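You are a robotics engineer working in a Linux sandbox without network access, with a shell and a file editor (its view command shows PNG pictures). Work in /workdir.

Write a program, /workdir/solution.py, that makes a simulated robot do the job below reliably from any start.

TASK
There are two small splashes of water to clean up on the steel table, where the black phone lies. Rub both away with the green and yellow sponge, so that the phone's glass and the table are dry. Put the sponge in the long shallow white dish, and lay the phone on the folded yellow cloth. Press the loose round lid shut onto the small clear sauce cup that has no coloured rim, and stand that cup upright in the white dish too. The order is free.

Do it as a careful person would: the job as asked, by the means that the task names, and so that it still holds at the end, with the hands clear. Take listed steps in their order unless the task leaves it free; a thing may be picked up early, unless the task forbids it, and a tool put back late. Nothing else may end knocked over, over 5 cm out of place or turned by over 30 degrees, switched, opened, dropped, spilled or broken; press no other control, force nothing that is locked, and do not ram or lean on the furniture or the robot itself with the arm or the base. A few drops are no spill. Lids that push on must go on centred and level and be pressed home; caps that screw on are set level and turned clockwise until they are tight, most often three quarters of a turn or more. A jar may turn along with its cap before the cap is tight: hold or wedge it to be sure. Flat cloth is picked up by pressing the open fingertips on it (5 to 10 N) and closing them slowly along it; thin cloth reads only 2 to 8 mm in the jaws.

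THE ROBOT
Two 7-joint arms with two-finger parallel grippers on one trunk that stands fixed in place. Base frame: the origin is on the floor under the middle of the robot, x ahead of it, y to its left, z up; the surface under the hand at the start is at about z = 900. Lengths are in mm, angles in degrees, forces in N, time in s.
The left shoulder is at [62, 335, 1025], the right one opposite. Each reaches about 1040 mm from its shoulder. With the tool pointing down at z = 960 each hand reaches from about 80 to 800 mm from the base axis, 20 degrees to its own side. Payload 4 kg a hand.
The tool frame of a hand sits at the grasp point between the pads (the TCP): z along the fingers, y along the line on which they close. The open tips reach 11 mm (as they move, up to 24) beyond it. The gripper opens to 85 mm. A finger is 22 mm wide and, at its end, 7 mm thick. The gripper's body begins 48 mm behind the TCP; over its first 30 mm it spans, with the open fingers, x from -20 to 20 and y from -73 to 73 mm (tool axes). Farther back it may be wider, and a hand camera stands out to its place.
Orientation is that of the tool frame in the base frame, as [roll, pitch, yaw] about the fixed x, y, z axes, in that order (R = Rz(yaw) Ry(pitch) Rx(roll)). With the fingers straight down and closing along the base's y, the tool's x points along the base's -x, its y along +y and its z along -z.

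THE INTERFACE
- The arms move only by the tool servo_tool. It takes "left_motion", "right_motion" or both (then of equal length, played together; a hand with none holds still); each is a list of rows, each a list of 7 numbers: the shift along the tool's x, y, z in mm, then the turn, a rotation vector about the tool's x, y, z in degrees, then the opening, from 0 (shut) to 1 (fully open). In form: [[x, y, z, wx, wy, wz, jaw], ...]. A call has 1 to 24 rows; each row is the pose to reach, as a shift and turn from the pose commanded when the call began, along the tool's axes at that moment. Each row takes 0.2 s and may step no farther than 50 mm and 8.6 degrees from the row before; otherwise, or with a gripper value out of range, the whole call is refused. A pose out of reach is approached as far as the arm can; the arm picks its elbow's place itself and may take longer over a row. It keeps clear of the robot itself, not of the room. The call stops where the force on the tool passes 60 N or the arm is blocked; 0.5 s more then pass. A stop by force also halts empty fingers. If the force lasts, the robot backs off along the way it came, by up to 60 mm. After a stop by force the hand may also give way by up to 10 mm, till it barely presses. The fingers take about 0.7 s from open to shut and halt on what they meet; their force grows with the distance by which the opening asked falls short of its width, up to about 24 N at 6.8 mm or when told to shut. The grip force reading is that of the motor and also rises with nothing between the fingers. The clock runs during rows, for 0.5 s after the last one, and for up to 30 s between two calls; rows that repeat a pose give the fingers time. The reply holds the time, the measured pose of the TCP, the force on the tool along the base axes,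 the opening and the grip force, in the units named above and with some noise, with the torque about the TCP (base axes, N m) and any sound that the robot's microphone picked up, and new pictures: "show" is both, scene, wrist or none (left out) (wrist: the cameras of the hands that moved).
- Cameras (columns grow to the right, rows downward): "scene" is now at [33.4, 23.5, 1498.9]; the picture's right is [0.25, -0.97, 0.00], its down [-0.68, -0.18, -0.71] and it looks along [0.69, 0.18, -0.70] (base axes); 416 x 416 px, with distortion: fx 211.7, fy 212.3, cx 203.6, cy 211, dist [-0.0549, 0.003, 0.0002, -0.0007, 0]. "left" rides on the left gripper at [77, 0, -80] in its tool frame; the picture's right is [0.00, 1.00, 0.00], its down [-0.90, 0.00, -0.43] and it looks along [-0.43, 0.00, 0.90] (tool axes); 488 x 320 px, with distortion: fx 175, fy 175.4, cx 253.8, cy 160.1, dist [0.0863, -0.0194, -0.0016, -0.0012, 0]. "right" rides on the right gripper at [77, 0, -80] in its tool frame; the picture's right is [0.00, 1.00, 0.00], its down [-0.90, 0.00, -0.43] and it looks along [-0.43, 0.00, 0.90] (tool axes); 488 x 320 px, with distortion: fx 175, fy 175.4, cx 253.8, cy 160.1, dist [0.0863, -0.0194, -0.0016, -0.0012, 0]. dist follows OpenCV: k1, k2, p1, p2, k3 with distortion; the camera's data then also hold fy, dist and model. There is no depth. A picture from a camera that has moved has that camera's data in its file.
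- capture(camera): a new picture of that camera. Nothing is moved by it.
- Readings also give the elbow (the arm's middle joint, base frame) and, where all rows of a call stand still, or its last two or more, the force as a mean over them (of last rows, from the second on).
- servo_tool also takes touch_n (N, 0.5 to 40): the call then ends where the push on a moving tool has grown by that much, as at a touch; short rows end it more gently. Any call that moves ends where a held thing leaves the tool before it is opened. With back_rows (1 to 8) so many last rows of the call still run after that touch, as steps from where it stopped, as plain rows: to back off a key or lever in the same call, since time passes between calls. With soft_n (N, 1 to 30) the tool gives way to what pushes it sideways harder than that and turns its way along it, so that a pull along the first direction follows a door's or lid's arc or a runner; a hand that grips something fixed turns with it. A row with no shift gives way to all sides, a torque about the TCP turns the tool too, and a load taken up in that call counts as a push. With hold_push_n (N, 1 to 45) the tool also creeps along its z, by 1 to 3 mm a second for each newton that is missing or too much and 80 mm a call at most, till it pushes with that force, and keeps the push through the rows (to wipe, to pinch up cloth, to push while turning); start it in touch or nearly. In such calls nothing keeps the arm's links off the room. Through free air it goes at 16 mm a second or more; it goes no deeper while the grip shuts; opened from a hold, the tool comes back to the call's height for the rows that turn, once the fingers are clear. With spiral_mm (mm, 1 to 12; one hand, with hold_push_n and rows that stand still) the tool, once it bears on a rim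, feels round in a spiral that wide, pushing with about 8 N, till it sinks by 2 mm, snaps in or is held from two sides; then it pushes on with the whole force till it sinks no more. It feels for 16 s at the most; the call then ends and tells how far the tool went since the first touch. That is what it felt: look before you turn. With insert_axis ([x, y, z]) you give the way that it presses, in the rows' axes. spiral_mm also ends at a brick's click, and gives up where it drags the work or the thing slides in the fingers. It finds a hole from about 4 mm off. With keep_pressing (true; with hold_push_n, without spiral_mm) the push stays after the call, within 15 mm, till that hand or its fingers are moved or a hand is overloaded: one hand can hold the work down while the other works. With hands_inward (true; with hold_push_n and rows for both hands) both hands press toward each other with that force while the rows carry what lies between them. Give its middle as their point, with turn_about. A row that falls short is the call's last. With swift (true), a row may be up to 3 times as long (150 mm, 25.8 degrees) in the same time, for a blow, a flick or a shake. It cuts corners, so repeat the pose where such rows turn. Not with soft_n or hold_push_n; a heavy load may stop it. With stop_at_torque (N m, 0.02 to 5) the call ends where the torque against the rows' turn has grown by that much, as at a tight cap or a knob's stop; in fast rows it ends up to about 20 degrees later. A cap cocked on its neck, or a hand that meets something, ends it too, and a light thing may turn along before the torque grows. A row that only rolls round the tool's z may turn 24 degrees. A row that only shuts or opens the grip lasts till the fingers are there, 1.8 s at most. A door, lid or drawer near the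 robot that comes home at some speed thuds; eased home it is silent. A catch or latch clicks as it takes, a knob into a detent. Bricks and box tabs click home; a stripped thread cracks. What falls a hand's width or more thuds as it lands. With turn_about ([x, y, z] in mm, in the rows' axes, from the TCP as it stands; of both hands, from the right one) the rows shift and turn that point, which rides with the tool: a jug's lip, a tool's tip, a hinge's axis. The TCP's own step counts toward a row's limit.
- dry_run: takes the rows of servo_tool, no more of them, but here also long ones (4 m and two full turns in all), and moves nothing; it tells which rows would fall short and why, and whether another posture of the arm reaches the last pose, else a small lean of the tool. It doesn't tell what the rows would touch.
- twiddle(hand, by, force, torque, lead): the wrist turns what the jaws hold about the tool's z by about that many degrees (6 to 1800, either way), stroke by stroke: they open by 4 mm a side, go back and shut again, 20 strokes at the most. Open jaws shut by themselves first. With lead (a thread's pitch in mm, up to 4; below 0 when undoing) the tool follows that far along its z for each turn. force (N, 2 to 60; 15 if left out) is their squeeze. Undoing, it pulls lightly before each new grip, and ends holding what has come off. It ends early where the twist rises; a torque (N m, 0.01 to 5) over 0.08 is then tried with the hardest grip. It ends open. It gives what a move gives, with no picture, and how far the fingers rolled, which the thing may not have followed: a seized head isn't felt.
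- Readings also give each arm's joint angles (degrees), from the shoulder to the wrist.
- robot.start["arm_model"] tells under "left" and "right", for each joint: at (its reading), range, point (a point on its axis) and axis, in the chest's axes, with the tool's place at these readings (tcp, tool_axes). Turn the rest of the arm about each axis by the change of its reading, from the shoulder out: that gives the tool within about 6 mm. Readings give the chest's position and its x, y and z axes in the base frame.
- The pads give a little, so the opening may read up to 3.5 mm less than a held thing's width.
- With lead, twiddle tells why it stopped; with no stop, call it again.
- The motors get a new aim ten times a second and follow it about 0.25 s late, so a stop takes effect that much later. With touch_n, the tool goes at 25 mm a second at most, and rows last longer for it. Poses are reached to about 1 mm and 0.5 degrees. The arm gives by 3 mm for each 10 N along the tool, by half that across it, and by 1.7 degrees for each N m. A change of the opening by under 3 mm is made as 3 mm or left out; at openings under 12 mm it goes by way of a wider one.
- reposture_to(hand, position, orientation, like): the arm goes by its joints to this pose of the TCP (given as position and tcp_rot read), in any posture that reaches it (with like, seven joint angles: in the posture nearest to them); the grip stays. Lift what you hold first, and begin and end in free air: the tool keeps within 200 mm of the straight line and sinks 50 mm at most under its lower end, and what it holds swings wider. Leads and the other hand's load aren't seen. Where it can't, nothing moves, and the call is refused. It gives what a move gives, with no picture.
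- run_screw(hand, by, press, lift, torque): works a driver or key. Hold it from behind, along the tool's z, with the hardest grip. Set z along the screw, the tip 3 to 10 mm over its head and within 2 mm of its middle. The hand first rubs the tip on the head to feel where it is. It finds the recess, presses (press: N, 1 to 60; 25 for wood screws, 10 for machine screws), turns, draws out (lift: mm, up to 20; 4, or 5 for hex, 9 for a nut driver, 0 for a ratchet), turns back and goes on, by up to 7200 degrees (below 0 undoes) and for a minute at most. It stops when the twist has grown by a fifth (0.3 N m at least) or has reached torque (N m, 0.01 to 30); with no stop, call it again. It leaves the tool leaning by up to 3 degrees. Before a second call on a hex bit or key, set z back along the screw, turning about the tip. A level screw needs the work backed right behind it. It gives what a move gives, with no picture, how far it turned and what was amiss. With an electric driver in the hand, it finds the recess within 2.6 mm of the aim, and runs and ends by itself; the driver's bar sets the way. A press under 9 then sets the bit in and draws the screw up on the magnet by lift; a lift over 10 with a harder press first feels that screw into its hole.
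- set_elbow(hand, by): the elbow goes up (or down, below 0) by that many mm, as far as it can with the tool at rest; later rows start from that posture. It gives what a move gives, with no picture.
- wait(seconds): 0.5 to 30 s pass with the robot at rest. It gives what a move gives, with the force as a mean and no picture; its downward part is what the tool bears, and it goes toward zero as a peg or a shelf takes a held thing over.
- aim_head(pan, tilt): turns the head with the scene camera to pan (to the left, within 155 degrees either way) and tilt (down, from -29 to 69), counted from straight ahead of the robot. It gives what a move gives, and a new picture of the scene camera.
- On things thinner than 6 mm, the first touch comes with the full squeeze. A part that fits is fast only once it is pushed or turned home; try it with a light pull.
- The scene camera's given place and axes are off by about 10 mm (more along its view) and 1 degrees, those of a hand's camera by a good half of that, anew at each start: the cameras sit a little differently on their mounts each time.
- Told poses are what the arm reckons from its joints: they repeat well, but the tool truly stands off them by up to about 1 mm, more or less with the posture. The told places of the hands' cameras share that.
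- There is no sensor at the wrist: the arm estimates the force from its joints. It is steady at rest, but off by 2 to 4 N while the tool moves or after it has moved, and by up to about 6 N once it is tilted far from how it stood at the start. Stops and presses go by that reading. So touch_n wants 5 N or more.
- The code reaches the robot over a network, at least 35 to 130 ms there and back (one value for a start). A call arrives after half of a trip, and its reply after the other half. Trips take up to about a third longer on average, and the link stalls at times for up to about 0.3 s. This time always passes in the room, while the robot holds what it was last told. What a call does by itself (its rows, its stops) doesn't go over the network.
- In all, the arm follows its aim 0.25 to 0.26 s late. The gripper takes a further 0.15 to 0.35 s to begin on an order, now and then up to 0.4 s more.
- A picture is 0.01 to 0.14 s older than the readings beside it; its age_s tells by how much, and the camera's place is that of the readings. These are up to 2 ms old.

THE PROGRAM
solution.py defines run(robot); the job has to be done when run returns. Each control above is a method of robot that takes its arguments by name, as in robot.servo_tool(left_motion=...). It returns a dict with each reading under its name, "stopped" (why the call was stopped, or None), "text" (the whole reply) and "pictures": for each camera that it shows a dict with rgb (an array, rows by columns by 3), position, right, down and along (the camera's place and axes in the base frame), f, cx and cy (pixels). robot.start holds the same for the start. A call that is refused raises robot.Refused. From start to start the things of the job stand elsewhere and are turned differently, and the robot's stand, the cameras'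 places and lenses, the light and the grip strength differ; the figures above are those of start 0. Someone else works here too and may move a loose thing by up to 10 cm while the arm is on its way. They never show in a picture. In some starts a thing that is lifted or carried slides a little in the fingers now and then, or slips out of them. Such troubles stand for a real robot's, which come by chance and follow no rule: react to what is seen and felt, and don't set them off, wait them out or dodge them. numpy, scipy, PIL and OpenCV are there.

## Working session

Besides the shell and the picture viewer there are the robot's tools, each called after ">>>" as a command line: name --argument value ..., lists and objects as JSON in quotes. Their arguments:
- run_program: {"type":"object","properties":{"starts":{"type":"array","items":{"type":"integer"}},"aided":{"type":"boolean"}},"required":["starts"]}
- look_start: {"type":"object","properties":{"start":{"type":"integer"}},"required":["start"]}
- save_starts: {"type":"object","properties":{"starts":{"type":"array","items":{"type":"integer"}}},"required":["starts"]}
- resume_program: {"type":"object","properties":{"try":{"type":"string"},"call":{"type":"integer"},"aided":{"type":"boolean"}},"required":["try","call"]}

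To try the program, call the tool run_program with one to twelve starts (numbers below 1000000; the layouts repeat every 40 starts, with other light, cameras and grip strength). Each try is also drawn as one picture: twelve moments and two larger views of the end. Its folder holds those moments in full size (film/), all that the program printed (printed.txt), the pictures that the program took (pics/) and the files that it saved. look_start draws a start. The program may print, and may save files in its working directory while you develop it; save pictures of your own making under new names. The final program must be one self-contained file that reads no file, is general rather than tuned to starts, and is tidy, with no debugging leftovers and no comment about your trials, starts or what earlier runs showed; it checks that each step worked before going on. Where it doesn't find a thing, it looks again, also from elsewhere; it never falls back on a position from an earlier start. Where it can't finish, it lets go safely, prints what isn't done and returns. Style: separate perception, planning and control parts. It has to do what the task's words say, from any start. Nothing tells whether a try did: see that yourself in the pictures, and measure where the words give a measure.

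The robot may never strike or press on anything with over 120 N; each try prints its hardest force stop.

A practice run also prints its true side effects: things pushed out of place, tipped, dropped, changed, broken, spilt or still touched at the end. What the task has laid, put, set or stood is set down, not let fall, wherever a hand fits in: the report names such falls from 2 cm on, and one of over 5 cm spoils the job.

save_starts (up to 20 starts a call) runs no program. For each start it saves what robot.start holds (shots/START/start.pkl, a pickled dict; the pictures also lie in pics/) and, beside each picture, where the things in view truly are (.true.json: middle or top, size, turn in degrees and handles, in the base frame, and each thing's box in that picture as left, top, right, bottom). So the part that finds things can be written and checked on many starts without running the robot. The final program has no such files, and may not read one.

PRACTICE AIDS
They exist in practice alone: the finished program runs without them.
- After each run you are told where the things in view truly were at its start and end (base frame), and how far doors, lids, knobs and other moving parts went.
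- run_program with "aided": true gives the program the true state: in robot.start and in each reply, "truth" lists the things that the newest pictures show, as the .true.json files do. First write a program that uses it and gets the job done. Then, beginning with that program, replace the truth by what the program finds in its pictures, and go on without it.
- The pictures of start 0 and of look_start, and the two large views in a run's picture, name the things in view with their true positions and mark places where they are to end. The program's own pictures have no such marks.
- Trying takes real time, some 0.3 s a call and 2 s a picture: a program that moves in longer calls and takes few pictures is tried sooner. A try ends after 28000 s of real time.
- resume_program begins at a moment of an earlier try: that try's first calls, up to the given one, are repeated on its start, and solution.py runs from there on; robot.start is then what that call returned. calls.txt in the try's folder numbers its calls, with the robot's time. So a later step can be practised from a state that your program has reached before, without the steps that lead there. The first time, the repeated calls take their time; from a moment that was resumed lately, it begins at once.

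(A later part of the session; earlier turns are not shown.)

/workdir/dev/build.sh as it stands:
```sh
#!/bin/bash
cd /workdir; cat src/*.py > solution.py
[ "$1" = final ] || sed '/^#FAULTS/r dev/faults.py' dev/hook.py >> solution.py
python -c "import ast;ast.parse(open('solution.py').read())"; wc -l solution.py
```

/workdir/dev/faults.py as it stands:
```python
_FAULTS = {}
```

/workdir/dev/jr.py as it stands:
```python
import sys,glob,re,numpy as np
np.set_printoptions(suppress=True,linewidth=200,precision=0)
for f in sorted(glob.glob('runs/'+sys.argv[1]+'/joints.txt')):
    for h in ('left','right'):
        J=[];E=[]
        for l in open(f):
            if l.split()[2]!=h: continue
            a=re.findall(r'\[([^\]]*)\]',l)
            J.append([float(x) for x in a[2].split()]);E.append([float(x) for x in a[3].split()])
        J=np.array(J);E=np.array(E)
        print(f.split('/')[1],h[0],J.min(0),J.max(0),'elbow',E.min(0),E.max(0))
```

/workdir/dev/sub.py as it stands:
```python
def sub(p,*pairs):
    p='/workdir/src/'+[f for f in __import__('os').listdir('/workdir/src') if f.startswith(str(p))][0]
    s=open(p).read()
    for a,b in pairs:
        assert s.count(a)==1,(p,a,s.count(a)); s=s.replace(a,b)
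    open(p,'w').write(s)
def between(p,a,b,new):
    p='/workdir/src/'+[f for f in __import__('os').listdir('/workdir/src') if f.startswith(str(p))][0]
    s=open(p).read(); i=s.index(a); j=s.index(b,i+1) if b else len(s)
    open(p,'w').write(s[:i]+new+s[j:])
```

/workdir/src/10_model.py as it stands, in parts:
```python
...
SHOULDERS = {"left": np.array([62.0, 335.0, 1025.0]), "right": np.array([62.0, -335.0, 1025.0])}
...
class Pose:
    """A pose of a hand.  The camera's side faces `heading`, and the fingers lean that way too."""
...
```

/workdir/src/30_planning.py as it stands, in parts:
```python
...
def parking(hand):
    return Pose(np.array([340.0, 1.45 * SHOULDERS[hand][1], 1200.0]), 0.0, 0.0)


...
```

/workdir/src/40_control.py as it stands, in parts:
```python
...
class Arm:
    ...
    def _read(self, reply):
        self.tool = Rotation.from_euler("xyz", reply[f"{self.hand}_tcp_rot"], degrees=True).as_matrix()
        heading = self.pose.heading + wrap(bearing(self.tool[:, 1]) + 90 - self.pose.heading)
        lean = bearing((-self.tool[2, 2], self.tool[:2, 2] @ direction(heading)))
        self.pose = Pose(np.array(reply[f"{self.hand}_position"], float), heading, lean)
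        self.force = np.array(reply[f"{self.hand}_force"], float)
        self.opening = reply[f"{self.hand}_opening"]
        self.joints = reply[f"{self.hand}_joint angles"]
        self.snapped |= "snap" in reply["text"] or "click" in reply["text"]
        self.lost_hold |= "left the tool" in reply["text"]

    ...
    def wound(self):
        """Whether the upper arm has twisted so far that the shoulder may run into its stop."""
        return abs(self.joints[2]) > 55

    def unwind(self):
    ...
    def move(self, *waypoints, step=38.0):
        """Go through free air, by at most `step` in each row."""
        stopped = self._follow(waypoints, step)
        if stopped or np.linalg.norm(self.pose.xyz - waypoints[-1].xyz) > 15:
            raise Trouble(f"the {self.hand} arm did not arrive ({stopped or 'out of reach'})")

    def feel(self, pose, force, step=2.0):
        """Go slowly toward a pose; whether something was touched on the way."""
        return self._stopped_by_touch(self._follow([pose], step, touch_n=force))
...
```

View /workdir/runs/035_start1059/film.png

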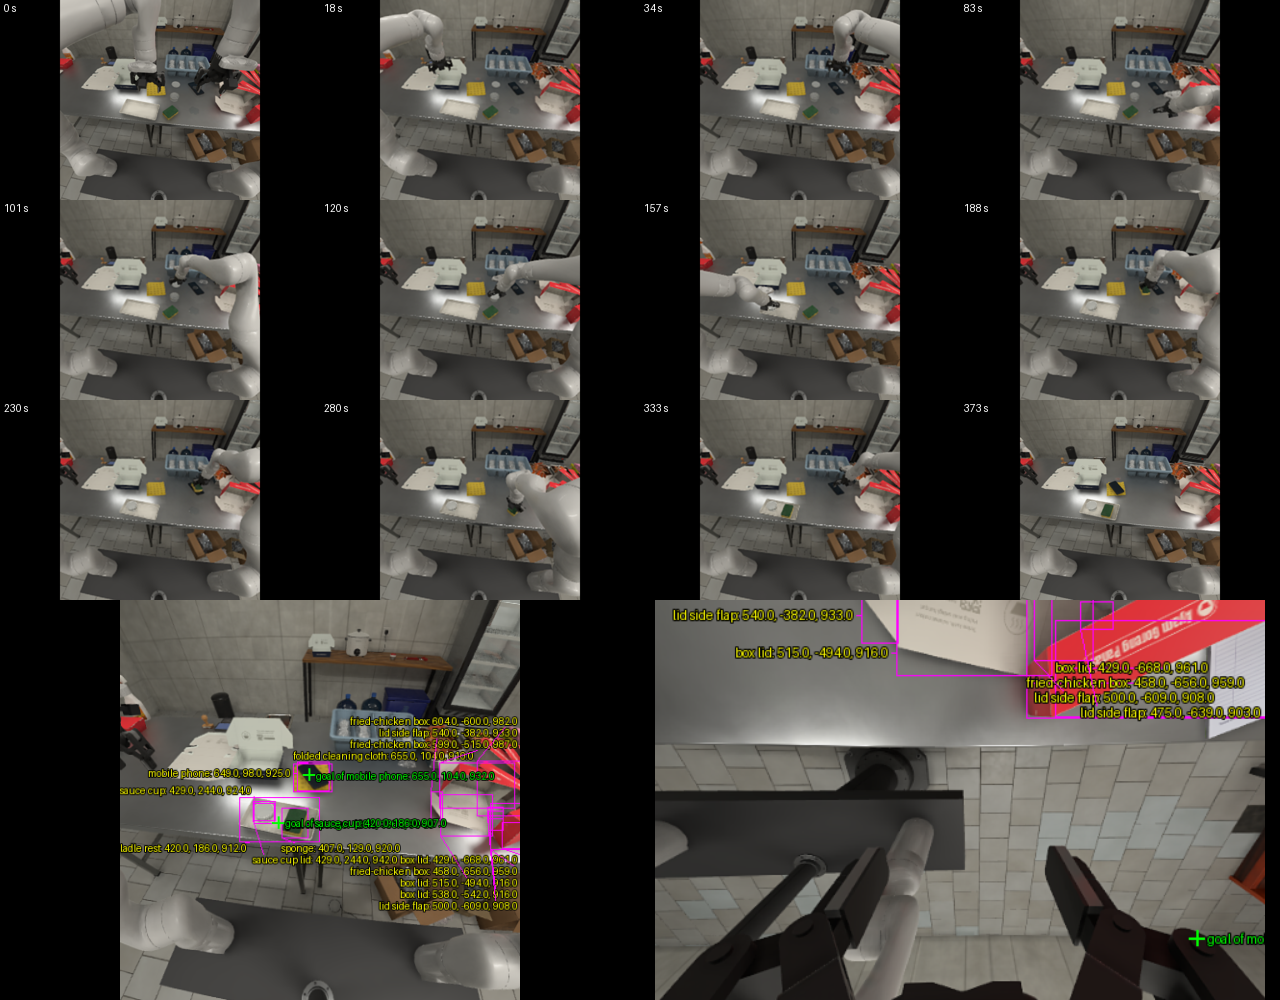

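```bash
cd /workdir; grep right runs/035_start35/joints.txt | grep -v "/lower\|fit_lid$" | sed 's/servo right//; s/  */ /g; s/\.[0-9]//g; s/\. / /g; s/\.\]/]/g' | cut -c1-140 | head -90
```

```text
3 [ 363 -400 1200] [180 -0 48] J [-20 0 -7 77 0 101 61] E [ 62 -336 1446 ] 
4 [ 340 -486 1199] [-180 0 -0] J [-27 1 1 76 0 101 29] E [ 69 -341 1445 ] 
17 [ 414 -162 1124] [179 -25 -9] J [ -3 -2 -41 99 19 66 -53] E [ 41 -335 1445] take_stock
19 [ 608 -176 1124] [179 -25 -25] J [ 3 27 -40 67 40 80 -66] E [ 251 -326 1400 ] take_stock
21 [ 669 -46 1124] [180 -25 30] J [ 1 41 -56 52 39 75 -13] E [ 333 -330 1345] take_stock
23 [ 338 -484 1201] [-180 -0 -0] J [-79 4 -54 75 3 102 25] E [ 57 -359 1445] take_stock
24 [ 550 -13 1123] [179 -25 74] J [ -9 39 -69 64 25 75 26] E [ 316 -380 1355 ] take_stock
26 [ 341 -487 1201 ] [-179 0 0] J [-82 6 -61 74 5 102 23] E [ 56 -374 1442] take_stock
27 repos right [ 342 -486 1201] [-179 0 0] J [-31 2 -1 75 0 102 29] E [ 72 -343 1445] take_stock
28 [ 389 -14 1124] [179 -25 25] J [ 11 5 -43 94 18 60 -35 ] E [ 94 -330 1443] take_stock
30 [734 -41 969] [180 -25 23] J [ 8 48 -33 58 32 54 -17 ] E [ 370 -287 1305] take_stock/inspect
32 [627 -73 964] [-179 -25 24] J [ 2 35 -36 86 32 41 -24] E [ 298 -328 1372] take_stock/inspect
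34 [ 464 -172 972] [-179 -25 22 ] J [-18 10 -44 119 17 28 -15] E [ 129 -360 1439 ] take_stock/confirm_splash
36 [ 440 -112 1000] [179 -25 3] J [ 12 9 -31 113 32 42 -60] E [ 126 -321 1440] take_stock/confirm_splash
38 [ 490 -234 1000] [180 -25 40] J [-38 13 -48 111 -6 38 38] E [ 126 -393 1436] take_stock/confirm_splash
40 [748 -38 978] [179 -31 30 ] J [ 8 46 -26 62 21 44 -4] E [ 358 -289 1318] shut_cup/pick/line_up
42 [759 -32 955] [179 -30 30] J [ 9 48 -25 60 22 43 -4] E [ 372 -282 1304] shut_cup/pick/line_up
44 [776 -21 924] [-179 -31 30 ] J [ 10 53 -25 58 22 41 -4] E [ 390 -272 1280] shut_cup/pick
45 [780 -21 917] [-179 -31 30 ] J [ 11 53 -24 57 22 41 -4] E [ 392 -271 1274] shut_cup/pick
47 [779 -20 918] [-179 -31 30 ] J [ 11 53 -24 57 22 41 -4] E [ 392 -270 1274] shut_cup/pick
48 [779 -20 952] [179 -30 30] J [ 11 52 -25 53 22 46 -3] E [ 386 -267 1284 ] shut_cup/pick
50 [779 -20 967] [179 -30 30] J [ 11 51 -25 52 21 49 -2] E [ 383 -268 1287] shut_cup/fit_lid/bring/carry
51 [ 629 -129 965] [-179 -31 29] J [ -5 29 -31 96 19 27 -2] E [ 264 -356 1392 ] shut_cup/fit_lid/bring/carry
53 [674 -52 966] [179 -31 30 ] J [ 7 36 -25 82 22 33 -9] E [ 307 -304 1364 ] shut_cup/fit_lid/bring/carry
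55 [674 -51 967] [-179 -30 30 ] J [ 7 36 -25 81 21 34 -9] E [ 308 -304 1362] shut_cup/fit_lid/bring/carry
66 [ 337 -484 1200] [180 -0 -0] J [-34 1 -5 76 0 101 29] E [ 65 -340 1444] stow_cup/pick/line_up
90 [441 114 986] [-180 -41 -9] J [ 44 42 -44 83 71 81 -115] E [ 265 -140 1339] wipe_up/pick/line_up
92 [456 111 968] [-180 -41 -9] J [ 42 43 -43 84 72 78 -115] E [ 275 -140 1332 ] wipe_up/pick/line_up
94 [481 107 939] [179 -40 -9] J [ 41 46 -42 85 75 75 -116] E [ 290 -137 1319 ] wipe_up/pick
95 [486 106 934] [179 -40 -9] J [ 40 46 -41 85 75 74 -116] E [ 292 -136 1317] wipe_up/pick
96 [485 107 937 ] [-179 -41 -9] J [ 41 46 -41 85 75 74 -116] E [ 292 -137 1317] wipe_up/pick
97 [486 106 966] [-179 -41 -9] J [ 40 44 -43 83 73 76 -112] E [ 287 -148 1329] wipe_up/pick
99 [ 625 -132 969] [179 -40 15] J [-13 32 -50 107 80 29 -75] E [ 272 -387 1384] wipe_up/rub_phone/bring/carry
101 [ 738 -197 968] [179 -41 14] J [-21 44 -54 90 72 32 -50] E [ 329 -445 1326] wipe_up/rub_phone/bring/carry
103 [ 736 -196 969] [179 -41 15] J [-21 44 -54 90 72 32 -50 ] E [ 328 -446 1328] wipe_up/rub_phone/bring/carry
106 [ 737 -197 949 ] [179 -40 15] J [-20 45 -51 91 75 30 -53] E [ 334 -441 1324 ] wipe_up/rub_phone/rub
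107 [ 737 -198 949] [179 -41 15] J [-20 45 -51 91 74 29 -52] E [ 333 -439 1325] wipe_up/rub_phone/rub
108 [ 737 -198 949] [179 -41 15] J [-20 45 -51 91 75 29 -52] E [ 335 -439 1324] wipe_up/rub_phone/rub
109 [ 736 -198 968] [-179 -40 14] J [-21 44 -54 90 71 32 -48] E [ 327 -445 1327] wipe_up/rub_phone/rub
111 [ 625 -133 969] [179 -41 15] J [-12 31 -49 107 81 28 -76] E [ 269 -384 1386] wipe_up/rub_phone/bring/carry
113 [ 737 -197 968] [-179 -40 14] J [-21 44 -53 89 70 31 -48] E [ 328 -443 1328] wipe_up/rub_phone/bring/carry
115 [ 737 -198 968] [-179 -40 14] J [-21 44 -53 89 70 31 -48] E [ 328 -444 1329 ] wipe_up/rub_phone/bring/carry
118 [ 737 -197 948] [179 -41 15] J [-19 44 -50 91 75 28 -53] E [ 332 -437 1326 ] wipe_up/rub_phone/rub
119 [ 737 -197 948] [179 -41 15] J [-19 44 -49 91 74 28 -53] E [ 333 -433 1328] wipe_up/rub_phone/rub
120 [ 738 -197 948] [179 -41 15] J [-19 44 -50 91 74 28 -53] E [ 332 -435 1327] wipe_up/rub_phone/rub
121 [ 737 -198 968] [-179 -40 14] J [-21 44 -53 89 69 32 -48 ] E [ 328 -442 1329] wipe_up/rub_phone/rub
123 [ 516 -164 968] [179 -41 105 ] J [ -38 75 -100 85 43 77 55] E [ 368 -596 1133] wipe_up/rub_table/carry
126 [ 515 -164 936] [-179 -41 104] J [-39 78 -99 87 45 75 56] E [ 372 -599 1112] wipe_up/rub_table/rub
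127 [ 516 -163 936] [179 -41 105 ] J [-39 78 -98 87 44 74 57 ] E [ 371 -599 1116] wipe_up/rub_table/rub
128 [ 516 -163 936] [179 -41 105 ] J [-39 78 -98 87 44 75 56] E [ 371 -598 1115] wipe_up/rub_table/rub
129 [ 515 -164 968] [-179 -40 104] J [ -38 76 -100 85 42 77 55] E [ 369 -594 1132] wipe_up/rub_table/rub
131 [ 500 -149 968] [-179 -41 -15 ] J [ 73 18 37 120 50 28 -97 ] E [ 105 -201 1422] wipe_up/rub_table/carry
134 [ 500 -149 937] [-179 -41 -15] J [ 74 23 40 123 55 21 -103] E [ 112 -170 1410] wipe_up/rub_table/rub
135 [ 501 -150 937] [-179 -41 -15] J [ 73 23 39 123 55 22 -104] E [ 115 -170 1410 ] wipe_up/rub_table/rub
136 [ 501 -150 937] [-179 -41 -15] J [ 72 22 38 123 56 22 -105] E [ 116 -172 1411 ] wipe_up/rub_table/rub
137 [ 500 -149 969 ] [-180 -40 -14] J [ 70 17 34 120 50 29 -96] E [ 110 -208 1424 ] wipe_up/rub_table/rub
139 [ 501 -149 968] [-179 -41 -15] J [ 70 18 34 120 51 28 -97] E [ 110 -205 1424 ] wipe_up/rub_table/carry
142 [ 500 -149 936] [-179 -41 -15] J [ 72 22 37 123 56 22 -105] E [ 116 -173 1410] wipe_up/rub_table/rub
143 [ 501 -150 937 ] [-179 -41 -15] J [ 72 22 37 123 57 22 -105] E [ 117 -173 1411] wipe_up/rub_table/rub
144 [ 501 -150 936] [-179 -41 -15] J [ 72 22 37 123 57 22 -106 ] E [ 116 -174 1411 ] wipe_up/rub_table/rub
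145 [ 500 -149 967] [-179 -41 -15] J [ 70 17 33 120 52 29 -98] E [ 111 -207 1424 ] wipe_up/rub_table/rub
147 [455 248 968] [-179 -40 46] J [ 53 34 -9 88 39 21 -45 ] E [ 208 -141 1371 ] wipe_up/bring/carry
149 [455 247 975] [179 -41 46] J [ 53 34 -9 87 39 22 -44] E [ 204 -143 1373 ] wipe_up/bring/carry
150 [539 397 975] [-179 -40 46] J [ 54 60 -18 36 32 46 -26 ] E [ 276 -36 1235] wipe_up/bring/carry
152 [540 396 975] [-179 -40 45] J [ 54 59 -17 36 32 46 -26] E [ 275 -36 1237] wipe_up/bring/carry
155 [540 395 939] [179 -41 46] J [ 54 60 -15 41 33 41 -29] E [ 276 -33 1231 ] wipe_up/set_down
156 [508 363 991] [179 -41 46] J [ 54 50 -15 52 33 40 -32] E [ 253 -68 1291] wipe_up/set_down
158 [ 465 -172 971] [-179 -25 22 ] J [ 9 7 -11 119 1 27 -0] E [ 115 -326 1442] stow_phone/check_dry
160 [ 442 -108 1000] [179 -25 3] J [ 37 8 -3 112 24 40 -53] E [ 110 -298 1441] stow_phone/check_dry
162 [ 492 -232 1000] [-179 -25 40] J [-13 9 -17 112 -19 40 50] E [ 123 -350 1440] stow_phone/check_dry
164 [ 702 -204 1001] [-180 -25 11] J [ 8 32 -3 76 2 46 -1 ] E [ 282 -301 1381 ] stow_phone/check_dry
166 [ 688 -138 1029] [179 -25 -6] J [ 26 33 7 69 9 55 -32] E [ 270 -230 1376 ] stow_phone/check_dry
168 [ 717 -270 1031] [-179 -25 29] J [ -8 34 -13 68 -5 55 30] E [ 293 -370 1372] stow_phone/check_dry
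170 [ 717 -209 978] [179 -30 26] J [ -1 34 -12 81 -4 36 22] E [ 295 -343 1372] stow_phone/pick/line_up
172 [ 728 -204 957] [-179 -30 25] J [ -1 36 -11 80 -4 34 22] E [ 310 -339 1362 ] stow_phone/pick/line_up
174 [ 746 -195 925] [-179 -31 25] J [ 0 41 -11 78 -4 31 22] E [ 336 -334 1342 ] stow_phone/pick
175 [ 750 -195 919 ] [179 -30 26] J [ 0 42 -11 77 -4 31 22] E [ 341 -333 1338 ] stow_phone/pick
177 [ 750 -195 920 ] [179 -31 26] J [ 0 42 -11 78 -4 31 22] E [ 340 -334 1338 ] stow_phone/pick
178 [ 750 -195 953 ] [179 -30 26] J [ 0 39 -11 75 -4 35 21] E [ 329 -331 1347] stow_phone/pick
180 [703 -23 954] [-179 -31 41] J [ 13 41 -14 72 -1 37 21] E [ 332 -272 1340] stow_phone/bring/carry
182 [708 146 954] [-179 -31 37] J [34 52 -3 48 2 47 0] E [ 340 -145 1278] stow_phone/bring/carry
184 [708 147 954] [179 -30 37 ] J [35 53 -3 46 3 49 -0] E [ 339 -141 1275] stow_phone/bring/carry
187 [708 146 940] [180 -31 36] J [34 53 -3 49 3 46 -0] E [ 341 -141 1275 ] stow_phone/set_down
188 [678 124 999] [180 -31 36] J [34 45 -3 54 3 48 -0] E [ 309 -165 1320 ] stow_phone/set_down
193 [ 373 -421 1200 ] [-179 -3 4] J [-1 -0 16 78 -1 98 21] E [ 59 -336 1445] check/inspect
194 [ 340 -485 1199] [-179 0 -0] J [ -7 1 22 77 -0 101 30] E [ 70 -336 1445] check/inspect
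```

```bash
cd /workdir; python3 - <<'E'
import sys; sys.path.insert(0,'dev')
from sub import *
sub('30',
('''    return Pose(np.array([340.0, 1.45 * SHOULDERS[hand][1], 1200.0]), 0.0, 0.0)''',
 '''    return Pose(np.array([400.0, 1.55 * SHOULDERS[hand][1], 1200.0]), 0.0, 0.0)'''))
sub('40',
('''        self.joints = reply[f"{self.hand}_joint angles"]
''','''        self.slant, self.twist = np.abs(reply[f"{self.hand}_joint angles"][1:3])  # of the upper arm
'''),
('''        return abs(self.joints[2]) > 55
''','''        return self.twist > 55
'''),
('''        """Go through free air, by at most `step` in each row."""
''','''        """Go through free air, by at most `step` in each row, and keep the elbow from sagging."""
'''),
('''({stopped or 'out of reach'})")
''','''({stopped or 'out of reach'})")
        if self.slant > 30 and self.twist > 35:
            self._read(self.robot.set_elbow(hand=self.hand, by=200.0))
'''))
E
dev/build.sh
```

```text
1793 solution.py
```

>>> run_program --starts '[35,1059,37,36]' --aided true

```text
start 35: the program ran to its end; ended at 475 s after 249 calls; force stops 0; side effects: none; picture: runs/036_start35/film.png
truly, at the start (base frame, mm): sponge middle [494.0, 105.0, 916.0]; ladle rest top [507.0, 444.0, 904.0], turned 46.0 degrees; sauce cup middle [674.0, -52.0, 920.0], turned -3.0 degrees; ladle rest middle [507.0, 444.0, 912.0], turned 46.0 degrees; mobile phone middle [750.0, -194.0, 904.0], turned -64.0 degrees; folded cleaning cloth middle [708.0, 148.0, 910.0], turned 11.0 degrees; lid side flap middle [590.0, -332.0, 933.0], turned to 15.7 degrees (shut 104.0, open 0.0); box lid middle [565.0, -444.0, 916.0], turned to 7.8 degrees (shut 98.0, open 0.0); fried-chicken box middle [649.0, -465.0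, 987.0], turned 80.0 degrees; box lid middle [588.0, -492.0, 916.0], turned to 9.8 degrees (shut 98.0, open 0.0); sauce cup lid middle [780.0, -20.0, 905.0], turned -90.0 degrees
truly, at the end (base frame, mm): sponge middle [547.0, 403.0, 920.0]; ladle rest top [507.0, 444.0, 904.0], turned 46.0 degrees; sauce cup middle [467.0, 483.0, 924.0], turned 59.0 degrees; ladle rest middle [507.0, 444.0, 912.0], turned 46.0 degrees; mobile phone middle [708.0, 147.0, 925.0], turned -53.0 degrees; folded cleaning cloth middle [708.0, 148.0, 910.0], turned 11.0 degrees; sauce cup lid middle [467.0, 483.0, 942.0], turned -29.0 degrees; box lid middle [479.0, -618.0, 961.0], turned to 98.4 degrees (shut 98.0, open 0.0); fried-chicken box middle [508.0, -606.0, 959.0], turned -67.0 degrees; lid side flap middle [525.0, -589.0, 903.0], turned to 3.6 degrees (shut 104.0, open 0.0); lid side flap middle [550.0, -559.0, 908.0], turned to 1.3 degrees (shut 104.0, open 0.0); fried-chicken box middle [649.0, -465.0, 987.0], turned 80.0 degrees; box lid middle [565.0, -444.0, 916.0], turned to 7.8 degrees (shut 98.0, open 0.0); fried-chicken box middle [654.0, -550.0, 982.0], turned 54.0 degrees; box lid middle [588.0, -492.0, 916.0], turned to 9.8 degrees (shut 98.0, open 0.0); lid side flap middle [590.0, -332.0, 933.0], turned to 15.7 degrees (shut 104.0, open 0.0)
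truly, parts that move: lid side flap turns from 104 (shut) to 0 (open) degrees: 15.7 at the start, 1.3 to 15.7 on the way, 1.3 at the end; box lid turns from 98 (shut) to 0 (open) degrees: 7.8 at the start, 7.8 to 7.8 on the way, 7.8 at the end; box lid turns from 98 (shut) to 0 (open) degrees: 9.8 at the start, 9.8 to 9.8 on the way, 9.8 at the end; corner tab turns from 89 (shut) to 0 (open) degrees: 0 at the start, 0 to 0 on the way, 0 at the end; corner tab turns from 88 (shut) to 0 (open) degrees: 0 at the start, 0 to 0 on the way, 0 at the end; front wall panel turns from 83 (shut) to 0 (open) degrees: 0 at the start, 0 to 0 on the way, 0 at the end; front wall panel turns from 82 (shut) to 0 (open) degrees: 0 at the start, 0 to 0 on the way, 0 at the end; box lid turns from 98 (shut) to 0 (open) degrees: 98.4 at the start, 98.4 to 98.4 on the way, 98.4 at the end
Trouble: the right arm did not arrive (stopped in row 4 (right hand): the held thing left the tool; the commanded pose is now the measured one).

start 1059: the program ran to its end; ended at 384 s after 204 calls; force stops 0; side effects: none; picture: runs/036_start1059/film.png
truly, at the start (base frame, mm): sponge middle [416.0, -29.0, 916.0]; ladle rest top [420.0, 186.0, 904.0], turned 173.0 degrees; sauce cup middle [557.0, -55.0, 920.0], turned -3.0 degrees; ladle rest middle [420.0, 186.0, 912.0], turned 173.0 degrees; mobile phone middle [700.0, -244.0, 904.0], turned -64.0 degrees; folded cleaning cloth middle [655.0, 104.0, 910.0], turned 100.0 degrees; lid side flap middle [540.0, -382.0, 933.0], turned to 15.7 degrees (shut 104.0, open 0.0)
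truly, at the end (base frame, mm): sponge middle [409.0, 130.0, 920.0]; ladle rest top [420.0, 186.0, 904.0], turned 173.0 degrees; sauce cup middle [426.0, 243.0, 924.0], turned 35.0 degrees; ladle rest middle [420.0, 186.0, 912.0], turned 173.0 degrees; mobile phone middle [652.0, 104.0, 925.0], turned -53.0 degrees; folded cleaning cloth middle [655.0, 104.0, 910.0], turned 100.0 degrees; box lid middle [429.0, -668.0, 961.0], turned to 98.4 degrees (shut 98.0, open 0.0); fried-chicken box middle [458.0, -656.0, 959.0], turned -67.0 degrees; fried-chicken box middle [599.0, -515.0, 987.0], turned 80.0 degrees; box lid middle [515.0, -494.0, 916.0], turned to 7.8 degrees (shut 98.0, open 0.0); fried-chicken box middle [604.0, -600.0, 982.0], turned 54.0 degrees; box lid middle [538.0, -542.0, 916.0], turned to 9.8 degrees (shut 98.0, open 0.0); lid side flap middle [500.0, -609.0, 908.0], turned to 1.3 degrees (shut 104.0, open 0.0); lid side flap middle [475.0, -639.0, 903.0], turned to 3.6 degrees (shut 104.0, open 0.0); lid side flap middle [540.0, -382.0, 933.0], turned to 15.7 degrees (shut 104.0, open 0.0); corner tab middle [618.0, 519.0, 901.0], turned to 0.0 degrees (shut 88.0, open 0.0)
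truly, parts that move: lid side flap turns from 104 (shut) to 0 (open) degrees: 15.7 at the start, 15.7 to 15.7 on the way, 15.7 at the end; corner tab turns from 89 (shut) to 0 (open) degrees: 0 at the start, 0 to 0 on the way, 0 at the end; corner tab turns from 88 (shut) to 0 (open) degrees: 0 at the start, 0 to 0 on the way, 0 at the end; lid side flap turns from 104 (shut) to 0 (open) degrees: 15.7 at the start, 15.7 to 15.7 on the way, 15.7 at the end; lid side flap turns from 101 (shut) to 0 (open) degrees: -0 at the start, -0 to -0 on the way, -0 at the end; front wall panel turns from 83 (shut) to 0 (open) degrees: 0 at the start, 0 to 0 on the way, 0 at the end; front wall panel turns from 82 (shut) to 0 (open) degrees: 0 at the start, 0 to 0 on the way, 0 at the end; box lid turns from 97 (shut) to 0 (open) degrees: -8 at the start, -8 to -8 on the way, -8 at the end

start 37: the program ran to its end; ended at 361 s after 197 calls; force stops 0; side effects: none; picture: runs/036_start37/film.png
truly, at the start (base frame, mm): sponge middle [399.0, -38.0, 916.0]; ladle rest top [430.0, 253.0, 904.0], turned 6.0 degrees; sauce cup middle [595.0, -108.0, 920.0], turned 123.0 degrees; ladle rest middle [430.0, 253.0, 912.0], turned 6.0 degrees; mobile phone middle [701.0, -184.0, 904.0], turned 3.0 degrees; folded cleaning cloth middle [656.0, 140.0, 910.0], turned 3.0 degrees; lid side flap middle [540.0, -332.0, 933.0], turned to 15.7 degrees (shut 104.0, open 0.0); lid side flap middle [774.0, 275.0, 1016.0], turned to -0.0 degrees (shut 101.0, open 0.0); rice meal box middle [685.0, 395.0, 929.0], turned -88.0 degrees; box lid middle [771.0, 398.0, 1025.0], turned to -8.0 degrees (shut 97.0, open 0.0); box lid middle [515.0, -444.0, 916.0], turned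 to 7.8 degrees (shut 98.0, open 0.0); sauce cup lid middle [730.0, -20.0, 905.0], turned -90.0 degrees
truly, at the end (base frame, mm): sponge middle [433.0, 195.0, 920.0]; ladle rest top [430.0, 253.0, 904.0], turned 6.0 degrees; sauce cup middle [424.0, 310.0, 924.0], turned 160.0 degrees; ladle rest middle [430.0, 253.0, 912.0], turned 6.0 degrees; mobile phone middle [658.0, 139.0, 925.0], turned -49.0 degrees; folded cleaning cloth middle [656.0, 140.0, 910.0], turned 3.0 degrees; box lid middle [429.0, -618.0, 961.0], turned to 98.4 degrees (shut 98.0, open 0.0); fried-chicken box middle [458.0, -606.0, 959.0], turned -67.0 degrees; fried-chicken box middle [599.0, -465.0, 987.0], turned 80.0 degrees; fried-chicken box middle [604.0, -550.0, 982.0], turned 54.0 degrees; lid side flap middle [500.0, -559.0, 908.0], turned to 1.3 degrees (shut 104.0, open 0.0); lid side flap middle [475.0, -589.0, 903.0], turned to 3.6 degrees (shut 104.0, open 0.0); box lid middle [515.0, -444.0, 916.0], turned to 7.8 degrees (shut 98.0, open 0.0); box lid middle [538.0, -492.0, 916.0], turned to 9.8 degrees (shut 98.0, open 0.0); sauce cup lid middle [424.0, 310.0, 942.0], turned -69.0 degrees; lid side flap middle [540.0, -332.0, 933.0], turned to 15.7 degrees (shut 104.0, open 0.0)
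truly, parts that move: lid side flap turns from 104 (shut) to 0 (open) degrees: 15.7 at the start, 15.7 to 15.7 on the way, 15.7 at the end; lid side flap turns from 101 (shut) to 0 (open) degrees: -0 at the start, -0 to -0 on the way, -0 at the end; box lid turns from 97 (shut) to 0 (open) degrees: -8 at the start, -8 to -8 on the way, -8 at the end; box lid turns from 98 (shut) to 0 (open) degrees: 7.8 at the start, 7.8 to 7.8 on the way, 7.8 at the end; corner tab turns from 89 (shut) to 0 (open) degrees: 0 at the start, 0 to 0 on the way, 0 at the end; corner tab turns from 88 (shut) to 0 (open) degrees: 0 at the start, 0 to 0 on the way, 0 at the end; lid side flap turns from 101 (shut) to 0 (open) degrees: -0 at the start, -0 to -0 on the way, -0 at the end; front wall panel turns from 83 (shut) to 0 (open) degrees: 0 at the start, 0 to 0 on the way, 0 at the end

start 36: the program ran to its end; ended at 399 s after 207 calls; force stops 0; side effects: none; picture: runs/036_start36/film.png
truly, at the start (base frame, mm): sponge middle [531.0, -22.0, 916.0]; ladle rest top [500.0, 200.0, 904.0], turned 0.0 degrees; sauce cup middle [649.0, 1.0, 920.0], turned -105.0 degrees; ladle rest middle [500.0, 200.0, 912.0], turned 0.0 degrees; mobile phone middle [750.0, -194.0, 904.0], turned -64.0 degrees; folded cleaning cloth middle [730.0, 155.0, 910.0], turned -90.0 degrees; lid side flap middle [590.0, -332.0, 933.0], turned to 15.7 degrees (shut 104.0, open 0.0); box lid middle [565.0, -444.0, 916.0], turned to 7.8 degrees (shut 98.0, open 0.0); fried-chicken box middle [649.0, -465.0, 987.0], turned 80.0 degrees; rice meal box middle [735.0, 395.0, 929.0], turned -88.0 degrees; box lid middle [588.0, -492.0, 916.0], turned to 9.8 degrees (shut 98.0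, open 0.0); lid side flap middle [824.0, 275.0, 1016.0], turned to -0.0 degrees (shut 101.0, open 0.0); sauce cup lid middle [780.0, -20.0, 905.0], turned -90.0 degrees
truly, at the end (base frame, mm): sponge middle [497.0, 159.0, 920.0]; ladle rest top [500.0, 200.0, 904.0], turned 0.0 degrees; sauce cup middle [499.0, 257.0, 924.0], turned -88.0 degrees; ladle rest middle [500.0, 200.0, 912.0], turned 0.0 degrees; mobile phone middle [734.0, 152.0, 925.0], turned -46.0 degrees; folded cleaning cloth middle [730.0, 155.0, 910.0], turned -90.0 degrees; box lid middle [479.0, -618.0, 961.0], turned to 98.4 degrees (shut 98.0, open 0.0); fried-chicken box middle [508.0, -606.0, 959.0], turned -67.0 degrees; lid side flap middle [525.0, -589.0, 903.0], turned to 3.6 degrees (shut 104.0, open 0.0); lid side flap middle [550.0, -559.0, 908.0], turned to 1.3 degrees (shut 104.0, open 0.0); fried-chicken box middle [649.0, -465.0, 987.0], turned 80.0 degrees; box lid middle [565.0, -444.0, 916.0], turned to 7.8 degrees (shut 98.0, open 0.0); fried-chicken box middle [654.0, -550.0, 982.0], turned 54.0 degrees; box lid middle [588.0, -492.0, 916.0], turned to 9.8 degrees (shut 98.0, open 0.0); lid side flap middle [590.0, -332.0, 933.0], turned to 15.7 degrees (shut 104.0, open 0.0); sauce cup lid middle [499.0, 257.0, 942.0], turned -74.0 degrees
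truly, parts that move: lid side flap turns from 104 (shut) to 0 (open) degrees: 15.7 at the start, 15.7 to 15.7 on the way, 15.7 at the end; box lid turns from 98 (shut) to 0 (open) degrees: 7.8 at the start, 7.8 to 7.8 on the way, 7.8 at the end; box lid turns from 98 (shut) to 0 (open) degrees: 9.8 at the start, 9.8 to 9.8 on the way, 9.8 at the end; lid side flap turns from 101 (shut) to 0 (open) degrees: -0 at the start, -0 to -0 on the way, -0 at the end; lid side flap turns from 104 (shut) to 0 (open) degrees: 15.7 at the start, 15.7 to 15.7 on the way, 15.7 at the end; corner tab turns from 89 (shut) to 0 (open) degrees: 0 at the start, 0 to 0 on the way, 0 at the end; corner tab turns from 88 (shut) to 0 (open) degrees: 0 at the start, 0 to 0 on the way, 0 at the end; front wall panel turns from 83 (shut) to 0 (open) degrees: 0 at the start, 0 to 0 on the way, 0 at the end
```

```bash
cd /workdir; python3 dev/jr.py '036*'; grep -h -B1 "repos\|set_e" runs/036*/joints.txt | sed 's/  */ /g; s/\. / /g; s/\.\]/]/g' | cut -c1-170 | grep -v "^--" | head -64; grep -n -B8 -A3 "left the tool" runs/036_start35/trace.txt | cut -c1-200 | head -30
```

```text
036_start1059 l [-28. -16. -30.  64. -11.  19. -46.] [ 23.  35.  33. 132.  17. 104.  56.] elbow [ -60.  243. 1372.] [ 282.  374. 1446.]
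036_start1059 r [-20. -24. -38.  45. -29.  27. -72.] [100.  46.  98. 130.  26. 114. 120.] elbow [  49. -497. 1317.] [ 320.  -93. 1446.]
036_start35 l [-50. -28. -55.  62. -26.  21. -53.] [ 24.  45.  22. 127.  35. 104.  58.] elbow [-106.  211. 1322.] [ 333.  410. 1446.]
036_start35 r [ -30.   -8.  -58.   36.  -32.   11. -118.] [ 70.  61.  47. 121.  50. 104.  63.] elbow [  -6. -379. 1229.] [ 350.  -39. 1445.]
036_start36 l [-45. -20. -47.  63. -19.  21. -54.] [ 14.  41.  -3. 125.  28. 104.  63.] elbow [ -71.  263. 1344.] [ 327.  398. 1445.]
036_start36 r [-26.  -2. -48.  48. -29.  21. -64.] [ 78.  55.  40. 120.  35. 103.  75.] elbow [  40. -373. 1267.] [ 372.  -51. 1445.]
036_start37 l [-43. -21. -48.  52. -22.  19. -50.] [ 31.  54.  21. 134.  27. 104.  61.] elbow [ -73.  191. 1277.] [ 385.  394. 1446.]
036_start37 r [ -15.   -2.  -41.   40.  -34.   18. -119.] [ 68.  54.  46. 127.  43. 106.  96.] elbow [  51. -388. 1270.] [ 402.  -86. 1445.]
93 servo right [ 606.5 -100.1 969.6] [179.8 -20 15 ] J [ 51.5 33.3 44 87.2 -28.9 49.7 13.9] E [ 211.8 -150.9 1374.1] wipe_up/rub_phone/bring/carry
94 set_e right [606 -99.9 970 ] [-179.8 -20 15 ] J [ 38.4 29.5 22 86.8 -12.4 45.9 1.2] E [ 228 -205 1390] wipe_up/rub_phone/bring/carry
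159 servo right [ 399.7 -518.5 1200.3] [-179.9 -0.2 -0.2] J [100.1 -23.7 98.5 67.1 24.5 107.4 6.8] E [ 101.2 -489.1 1412 ] stow_phone/check_dry
160 repos right [ 400.2 -518 1200.5] [-179.9 -0.2 -0.2] J [-20.3 11.1 12.2 65.8 -2.6 103.3 31.4] E [ 135 -363.8 1437.1] stow_phone/check_dry
20 servo right [ 669.5 -47.3 1125.5] [-179.9 -25.9 30 ] J [ 4.3 38.2 -45.8 52.7 30.8 72.1 -9.8] E [ 316 -317.8 1358 ] take_stock
21 set_e right [ 669.1 -47.4 1125.7] [-179.9 -26 30 ] J [ 12.2 34.1 -24.7 53.2 14.4 69.1 -2 ] E [ 289.8 -286.1 1374.9] take_stock
23 servo right [ 550.4 -13.7 1123.6] [179.9 -25 75.1] J [ 0.1 30.8 -42.8 63.8 4.8 72.7 39.4] E [ 272.2 -336.9 1389.1] take_stock
24 set_e right [ 550.5 -13.7 1124.5] [179.9 -25.1 75 ] J [ 15.6 25.9 -12.1 64.5 -14 73.7 51.3] E [ 237.9 -286 1404.1] take_stock
65 servo left [646.8 -36.1 997.2] [-179.7 -25.9 -30.2] J [ 14.3 42.2 -37.2 67.5 35 53.8 -23.4] E [ 333.1 266.8 1339.1] stow_cup/pick/line_up
66 set_e left [646.3 -37.3 997.2] [-179.8 -25.9 -30.2] J [ 23.6 38.5 -17.4 67.9 17.1 49.8 -12.9] E [ 301 230.9 1355.1] stow_cup/pick/line_up
197 servo right [ 636.8 -58.9 1124.5] [179.8 -25.4 29.8] J [ -2.8 36.8 -58.3 60.9 38.1 72.2 -16.6] E [ 307 -350.9 1364.9] take_stock
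198 set_e right [ 635.9 -59 1124.8] [179.8 -25.5 30.2] J [21.6 26.9 -4.1 62.4 -0.3 65.3 5.4] E [ 239.1 -265 1400 ] take_stock
9 servo left [ 658.7 134.3 1124 ] [179.8 -25.6 -24.7] J [ -7.8 32.4 -47 63.1 26.8 68 -8.9] E [ 277.9 367.1 1383 ] take_stock
10 set_e left [ 658.5 134.3 1124.3] [179.8 -25.6 -24.7] J [ 1.7 28.1 -26.3 63.5 12 65.3 -0.3] E [ 256 330 1397] take_stock
21 servo right [ 668.5 -47.8 1124.9] [179.7 -25.6 30.1] J [ 4.3 38.5 -46.9 52.4 32.2 72.9 -10.4] E [ 318.1 -318 1357 ] take_stock
22 set_e right [ 668.6 -47.5 1124.9] [179.7 -25.7 30.5] J [ 10.6 34.9 -29.1 52.9 17.9 69.9 -3.3] E [ 295.3 -292.1 1372.1] take_stock
24 servo right [ 550.9 -13.5 1124.1] [-179.9 -25.6 74.9] J [ -2.4 31.9 -47.7 64 7.7 72.4 37.6] E [ 277.9 -347.1 1384 ] take_stock
25 set_e right [ 551.1 -13.8 1124.4] [-179.9 -25.6 74.8] J [ 7.7 27.4 -25.8 64.6 -6.8 72.3 46.7] E [ 250.1 -310 1399.9] take_stock
152 servo right [490 159.5 998 ] [-179.6 -25.7 -0.2] J [ 77.7 42.4 39.9 65.7 -7.3 61.7 -47.7] E [ 127.9 -50.8 1333 ] wipe_up/bring/carry
153 set_e right [490.1 159 997.3] [-179.7 -25.6 -0.1] J [ 68.8 39.7 20.5 65.3 8.6 61.6 -57.6] E [ 163 -80 1347.1] wipe_up/bring/carry
169 servo right [ 689.4 -140.2 1029.9] [179.8 -25.5 -6.6] J [ 42.5 36.1 38 70 -14.6 56.1 -15.8] E [ 250 -165.2 1361.8] stow_phone/check_dry
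170 set_e right [ 689.6 -140.6 1029.6] [179.8 -25.5 -6.6] J [ 25 33.2 4.8 69.2 11.2 55.5 -32.7] E [ 272.1 -237.1 1376.2] stow_phone/check_dry
48 servo left [595.9 -19 966.2] [179.7 -25.9 -44.9] J [ 8.5 37.5 -36.6 82.3 24.7 41.9 -4.1] E [ 311.2 299 1361 ] shut_cup/fit_lid/bring/carry
49 set_e left [596.4 -19.9 966.4] [179.8 -26 -45 ] J [ 19.3 33.7 -17.3 82.7 5.4 39.4 10 ] E [ 280.9 258.8 1376 ] shut_cup/fit_lid/bring/carry
97 servo right [ 690.2 -190.1 969.3] [179.7 -25.9 15 ] J [-11.3 38.7 -40.9 81.5 37 45.2 -23.7] E [ 313 -388.1 1356 ] wipe_up/rub_phone/bring/carry
98 set_e right [ 689.7 -189.7 969.6] [179.6 -26 15.1] J [ -3.7 35.1 -26.5 82 23.5 41.3 -14.5] E [ 299 -351.1 1371.1] wipe_up/rub_phone/bring/carry
161 servo right [ 653.3 -197.2 1003.7] [180 -25.6 13.2] J [ 41 30.3 45.5 87.8 -34.3 47.9 27.2] E [ 228 -193.9 1385.8] stow_phone/check_dry
162 set_e right [ 653.2 -196.9 1004 ] [-180 -25.6 13.3] J [ 25.4 26.3 19.9 87.2 -15.2 43 12.7] E [ 232 -254.1 1400.9] stow_phone/check_dry
208-169  340.0      wetness -> phone 0.17
209-169  340.0    pick phone 
210-171  342.7        match -> phone [ 749.4 -194. ] yaw 26 base 900.0 s=0.95 err [-0.6 -0. ] z 904.0 tilt 0
211-173  344.7        match -> phone [ 749.4 -194.4] yaw 26 base 900.0 s=0.95 err [-0.6 -0.4] z 904.0 tilt 0
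212-173  344.7      line_up -> right lean 31.0 heading 26 stretch 572
213-174  347.4      . r [ 745.8 -196.5  925. ] F [-0.1 -0.6  2. ] w 85.2  
214-175  348.8      . r [ 749.4 -194.7  919.2] F [-0.6 -1.1  1.3] w 85.2  
215-176  348.8      match -> phone [ 749.5 -194.6] yaw 26 base 900.0 s=0.92 err [-0.5 -0.6] z 904.0 tilt 0
216:178  353.9      . r [ 749.5 -193.1  953.2] F [ 0.7 -0.7 -0.7] w 60.5 stopped in row 4 (right hand): the held thing left the tool; the commanded pose is now the measured one 
217-178  353.9      MOVE FAILED to Pose(xyz=array([ 749.3, -193.9,  954. ]), heading=25.74819726057794, lean=31.0) at Pose(xyz=array([ 749.5, -193.1,  953.2]), heading=25.799999999999983, lean=30.9999
218-right_position: [749.5, -193.1, 953.2]
219-right_tcp_rot: [180.0, -31.0, 25.8]
--
222-right_opening: 60.5
223-right_gripper_force: 0.1
224-right_joint angles: [-1.1, 40.2, -14.7, 75.5, 0.4, 35.5, 17.8]
225-right_elbow: [330.0, -341.2, 1347.0]
226-right joints allow a turn about the tool's z of: [230.0, -200.0]
227-chest position: [-0.1, 0.1, 1024.8]
228-chest axes: [[1.0, 0.0, 0.0], [0.0, 1.0, 0.0], [0.0, 0.0, 1.0]]
229-head pan, tilt: [14.8, 34.2]
230:stopped in row 4 (right hand): the held thing left the tool; the commanded pose is now the measured one
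231:178  353.9      !! Trouble('the right arm did not arrive (stopped in row 4 (right hand): the held thing left the tool; the commanded pose is now the measured one)')
232-178  353.9  take_stock
233-178  353.9    let_go
234-203  395.4    match -> cloth [702.7 146.5] yaw 11 base 900.0 s=0.87 err [-5.3 -1.5] z 910.0 tilt 0
```

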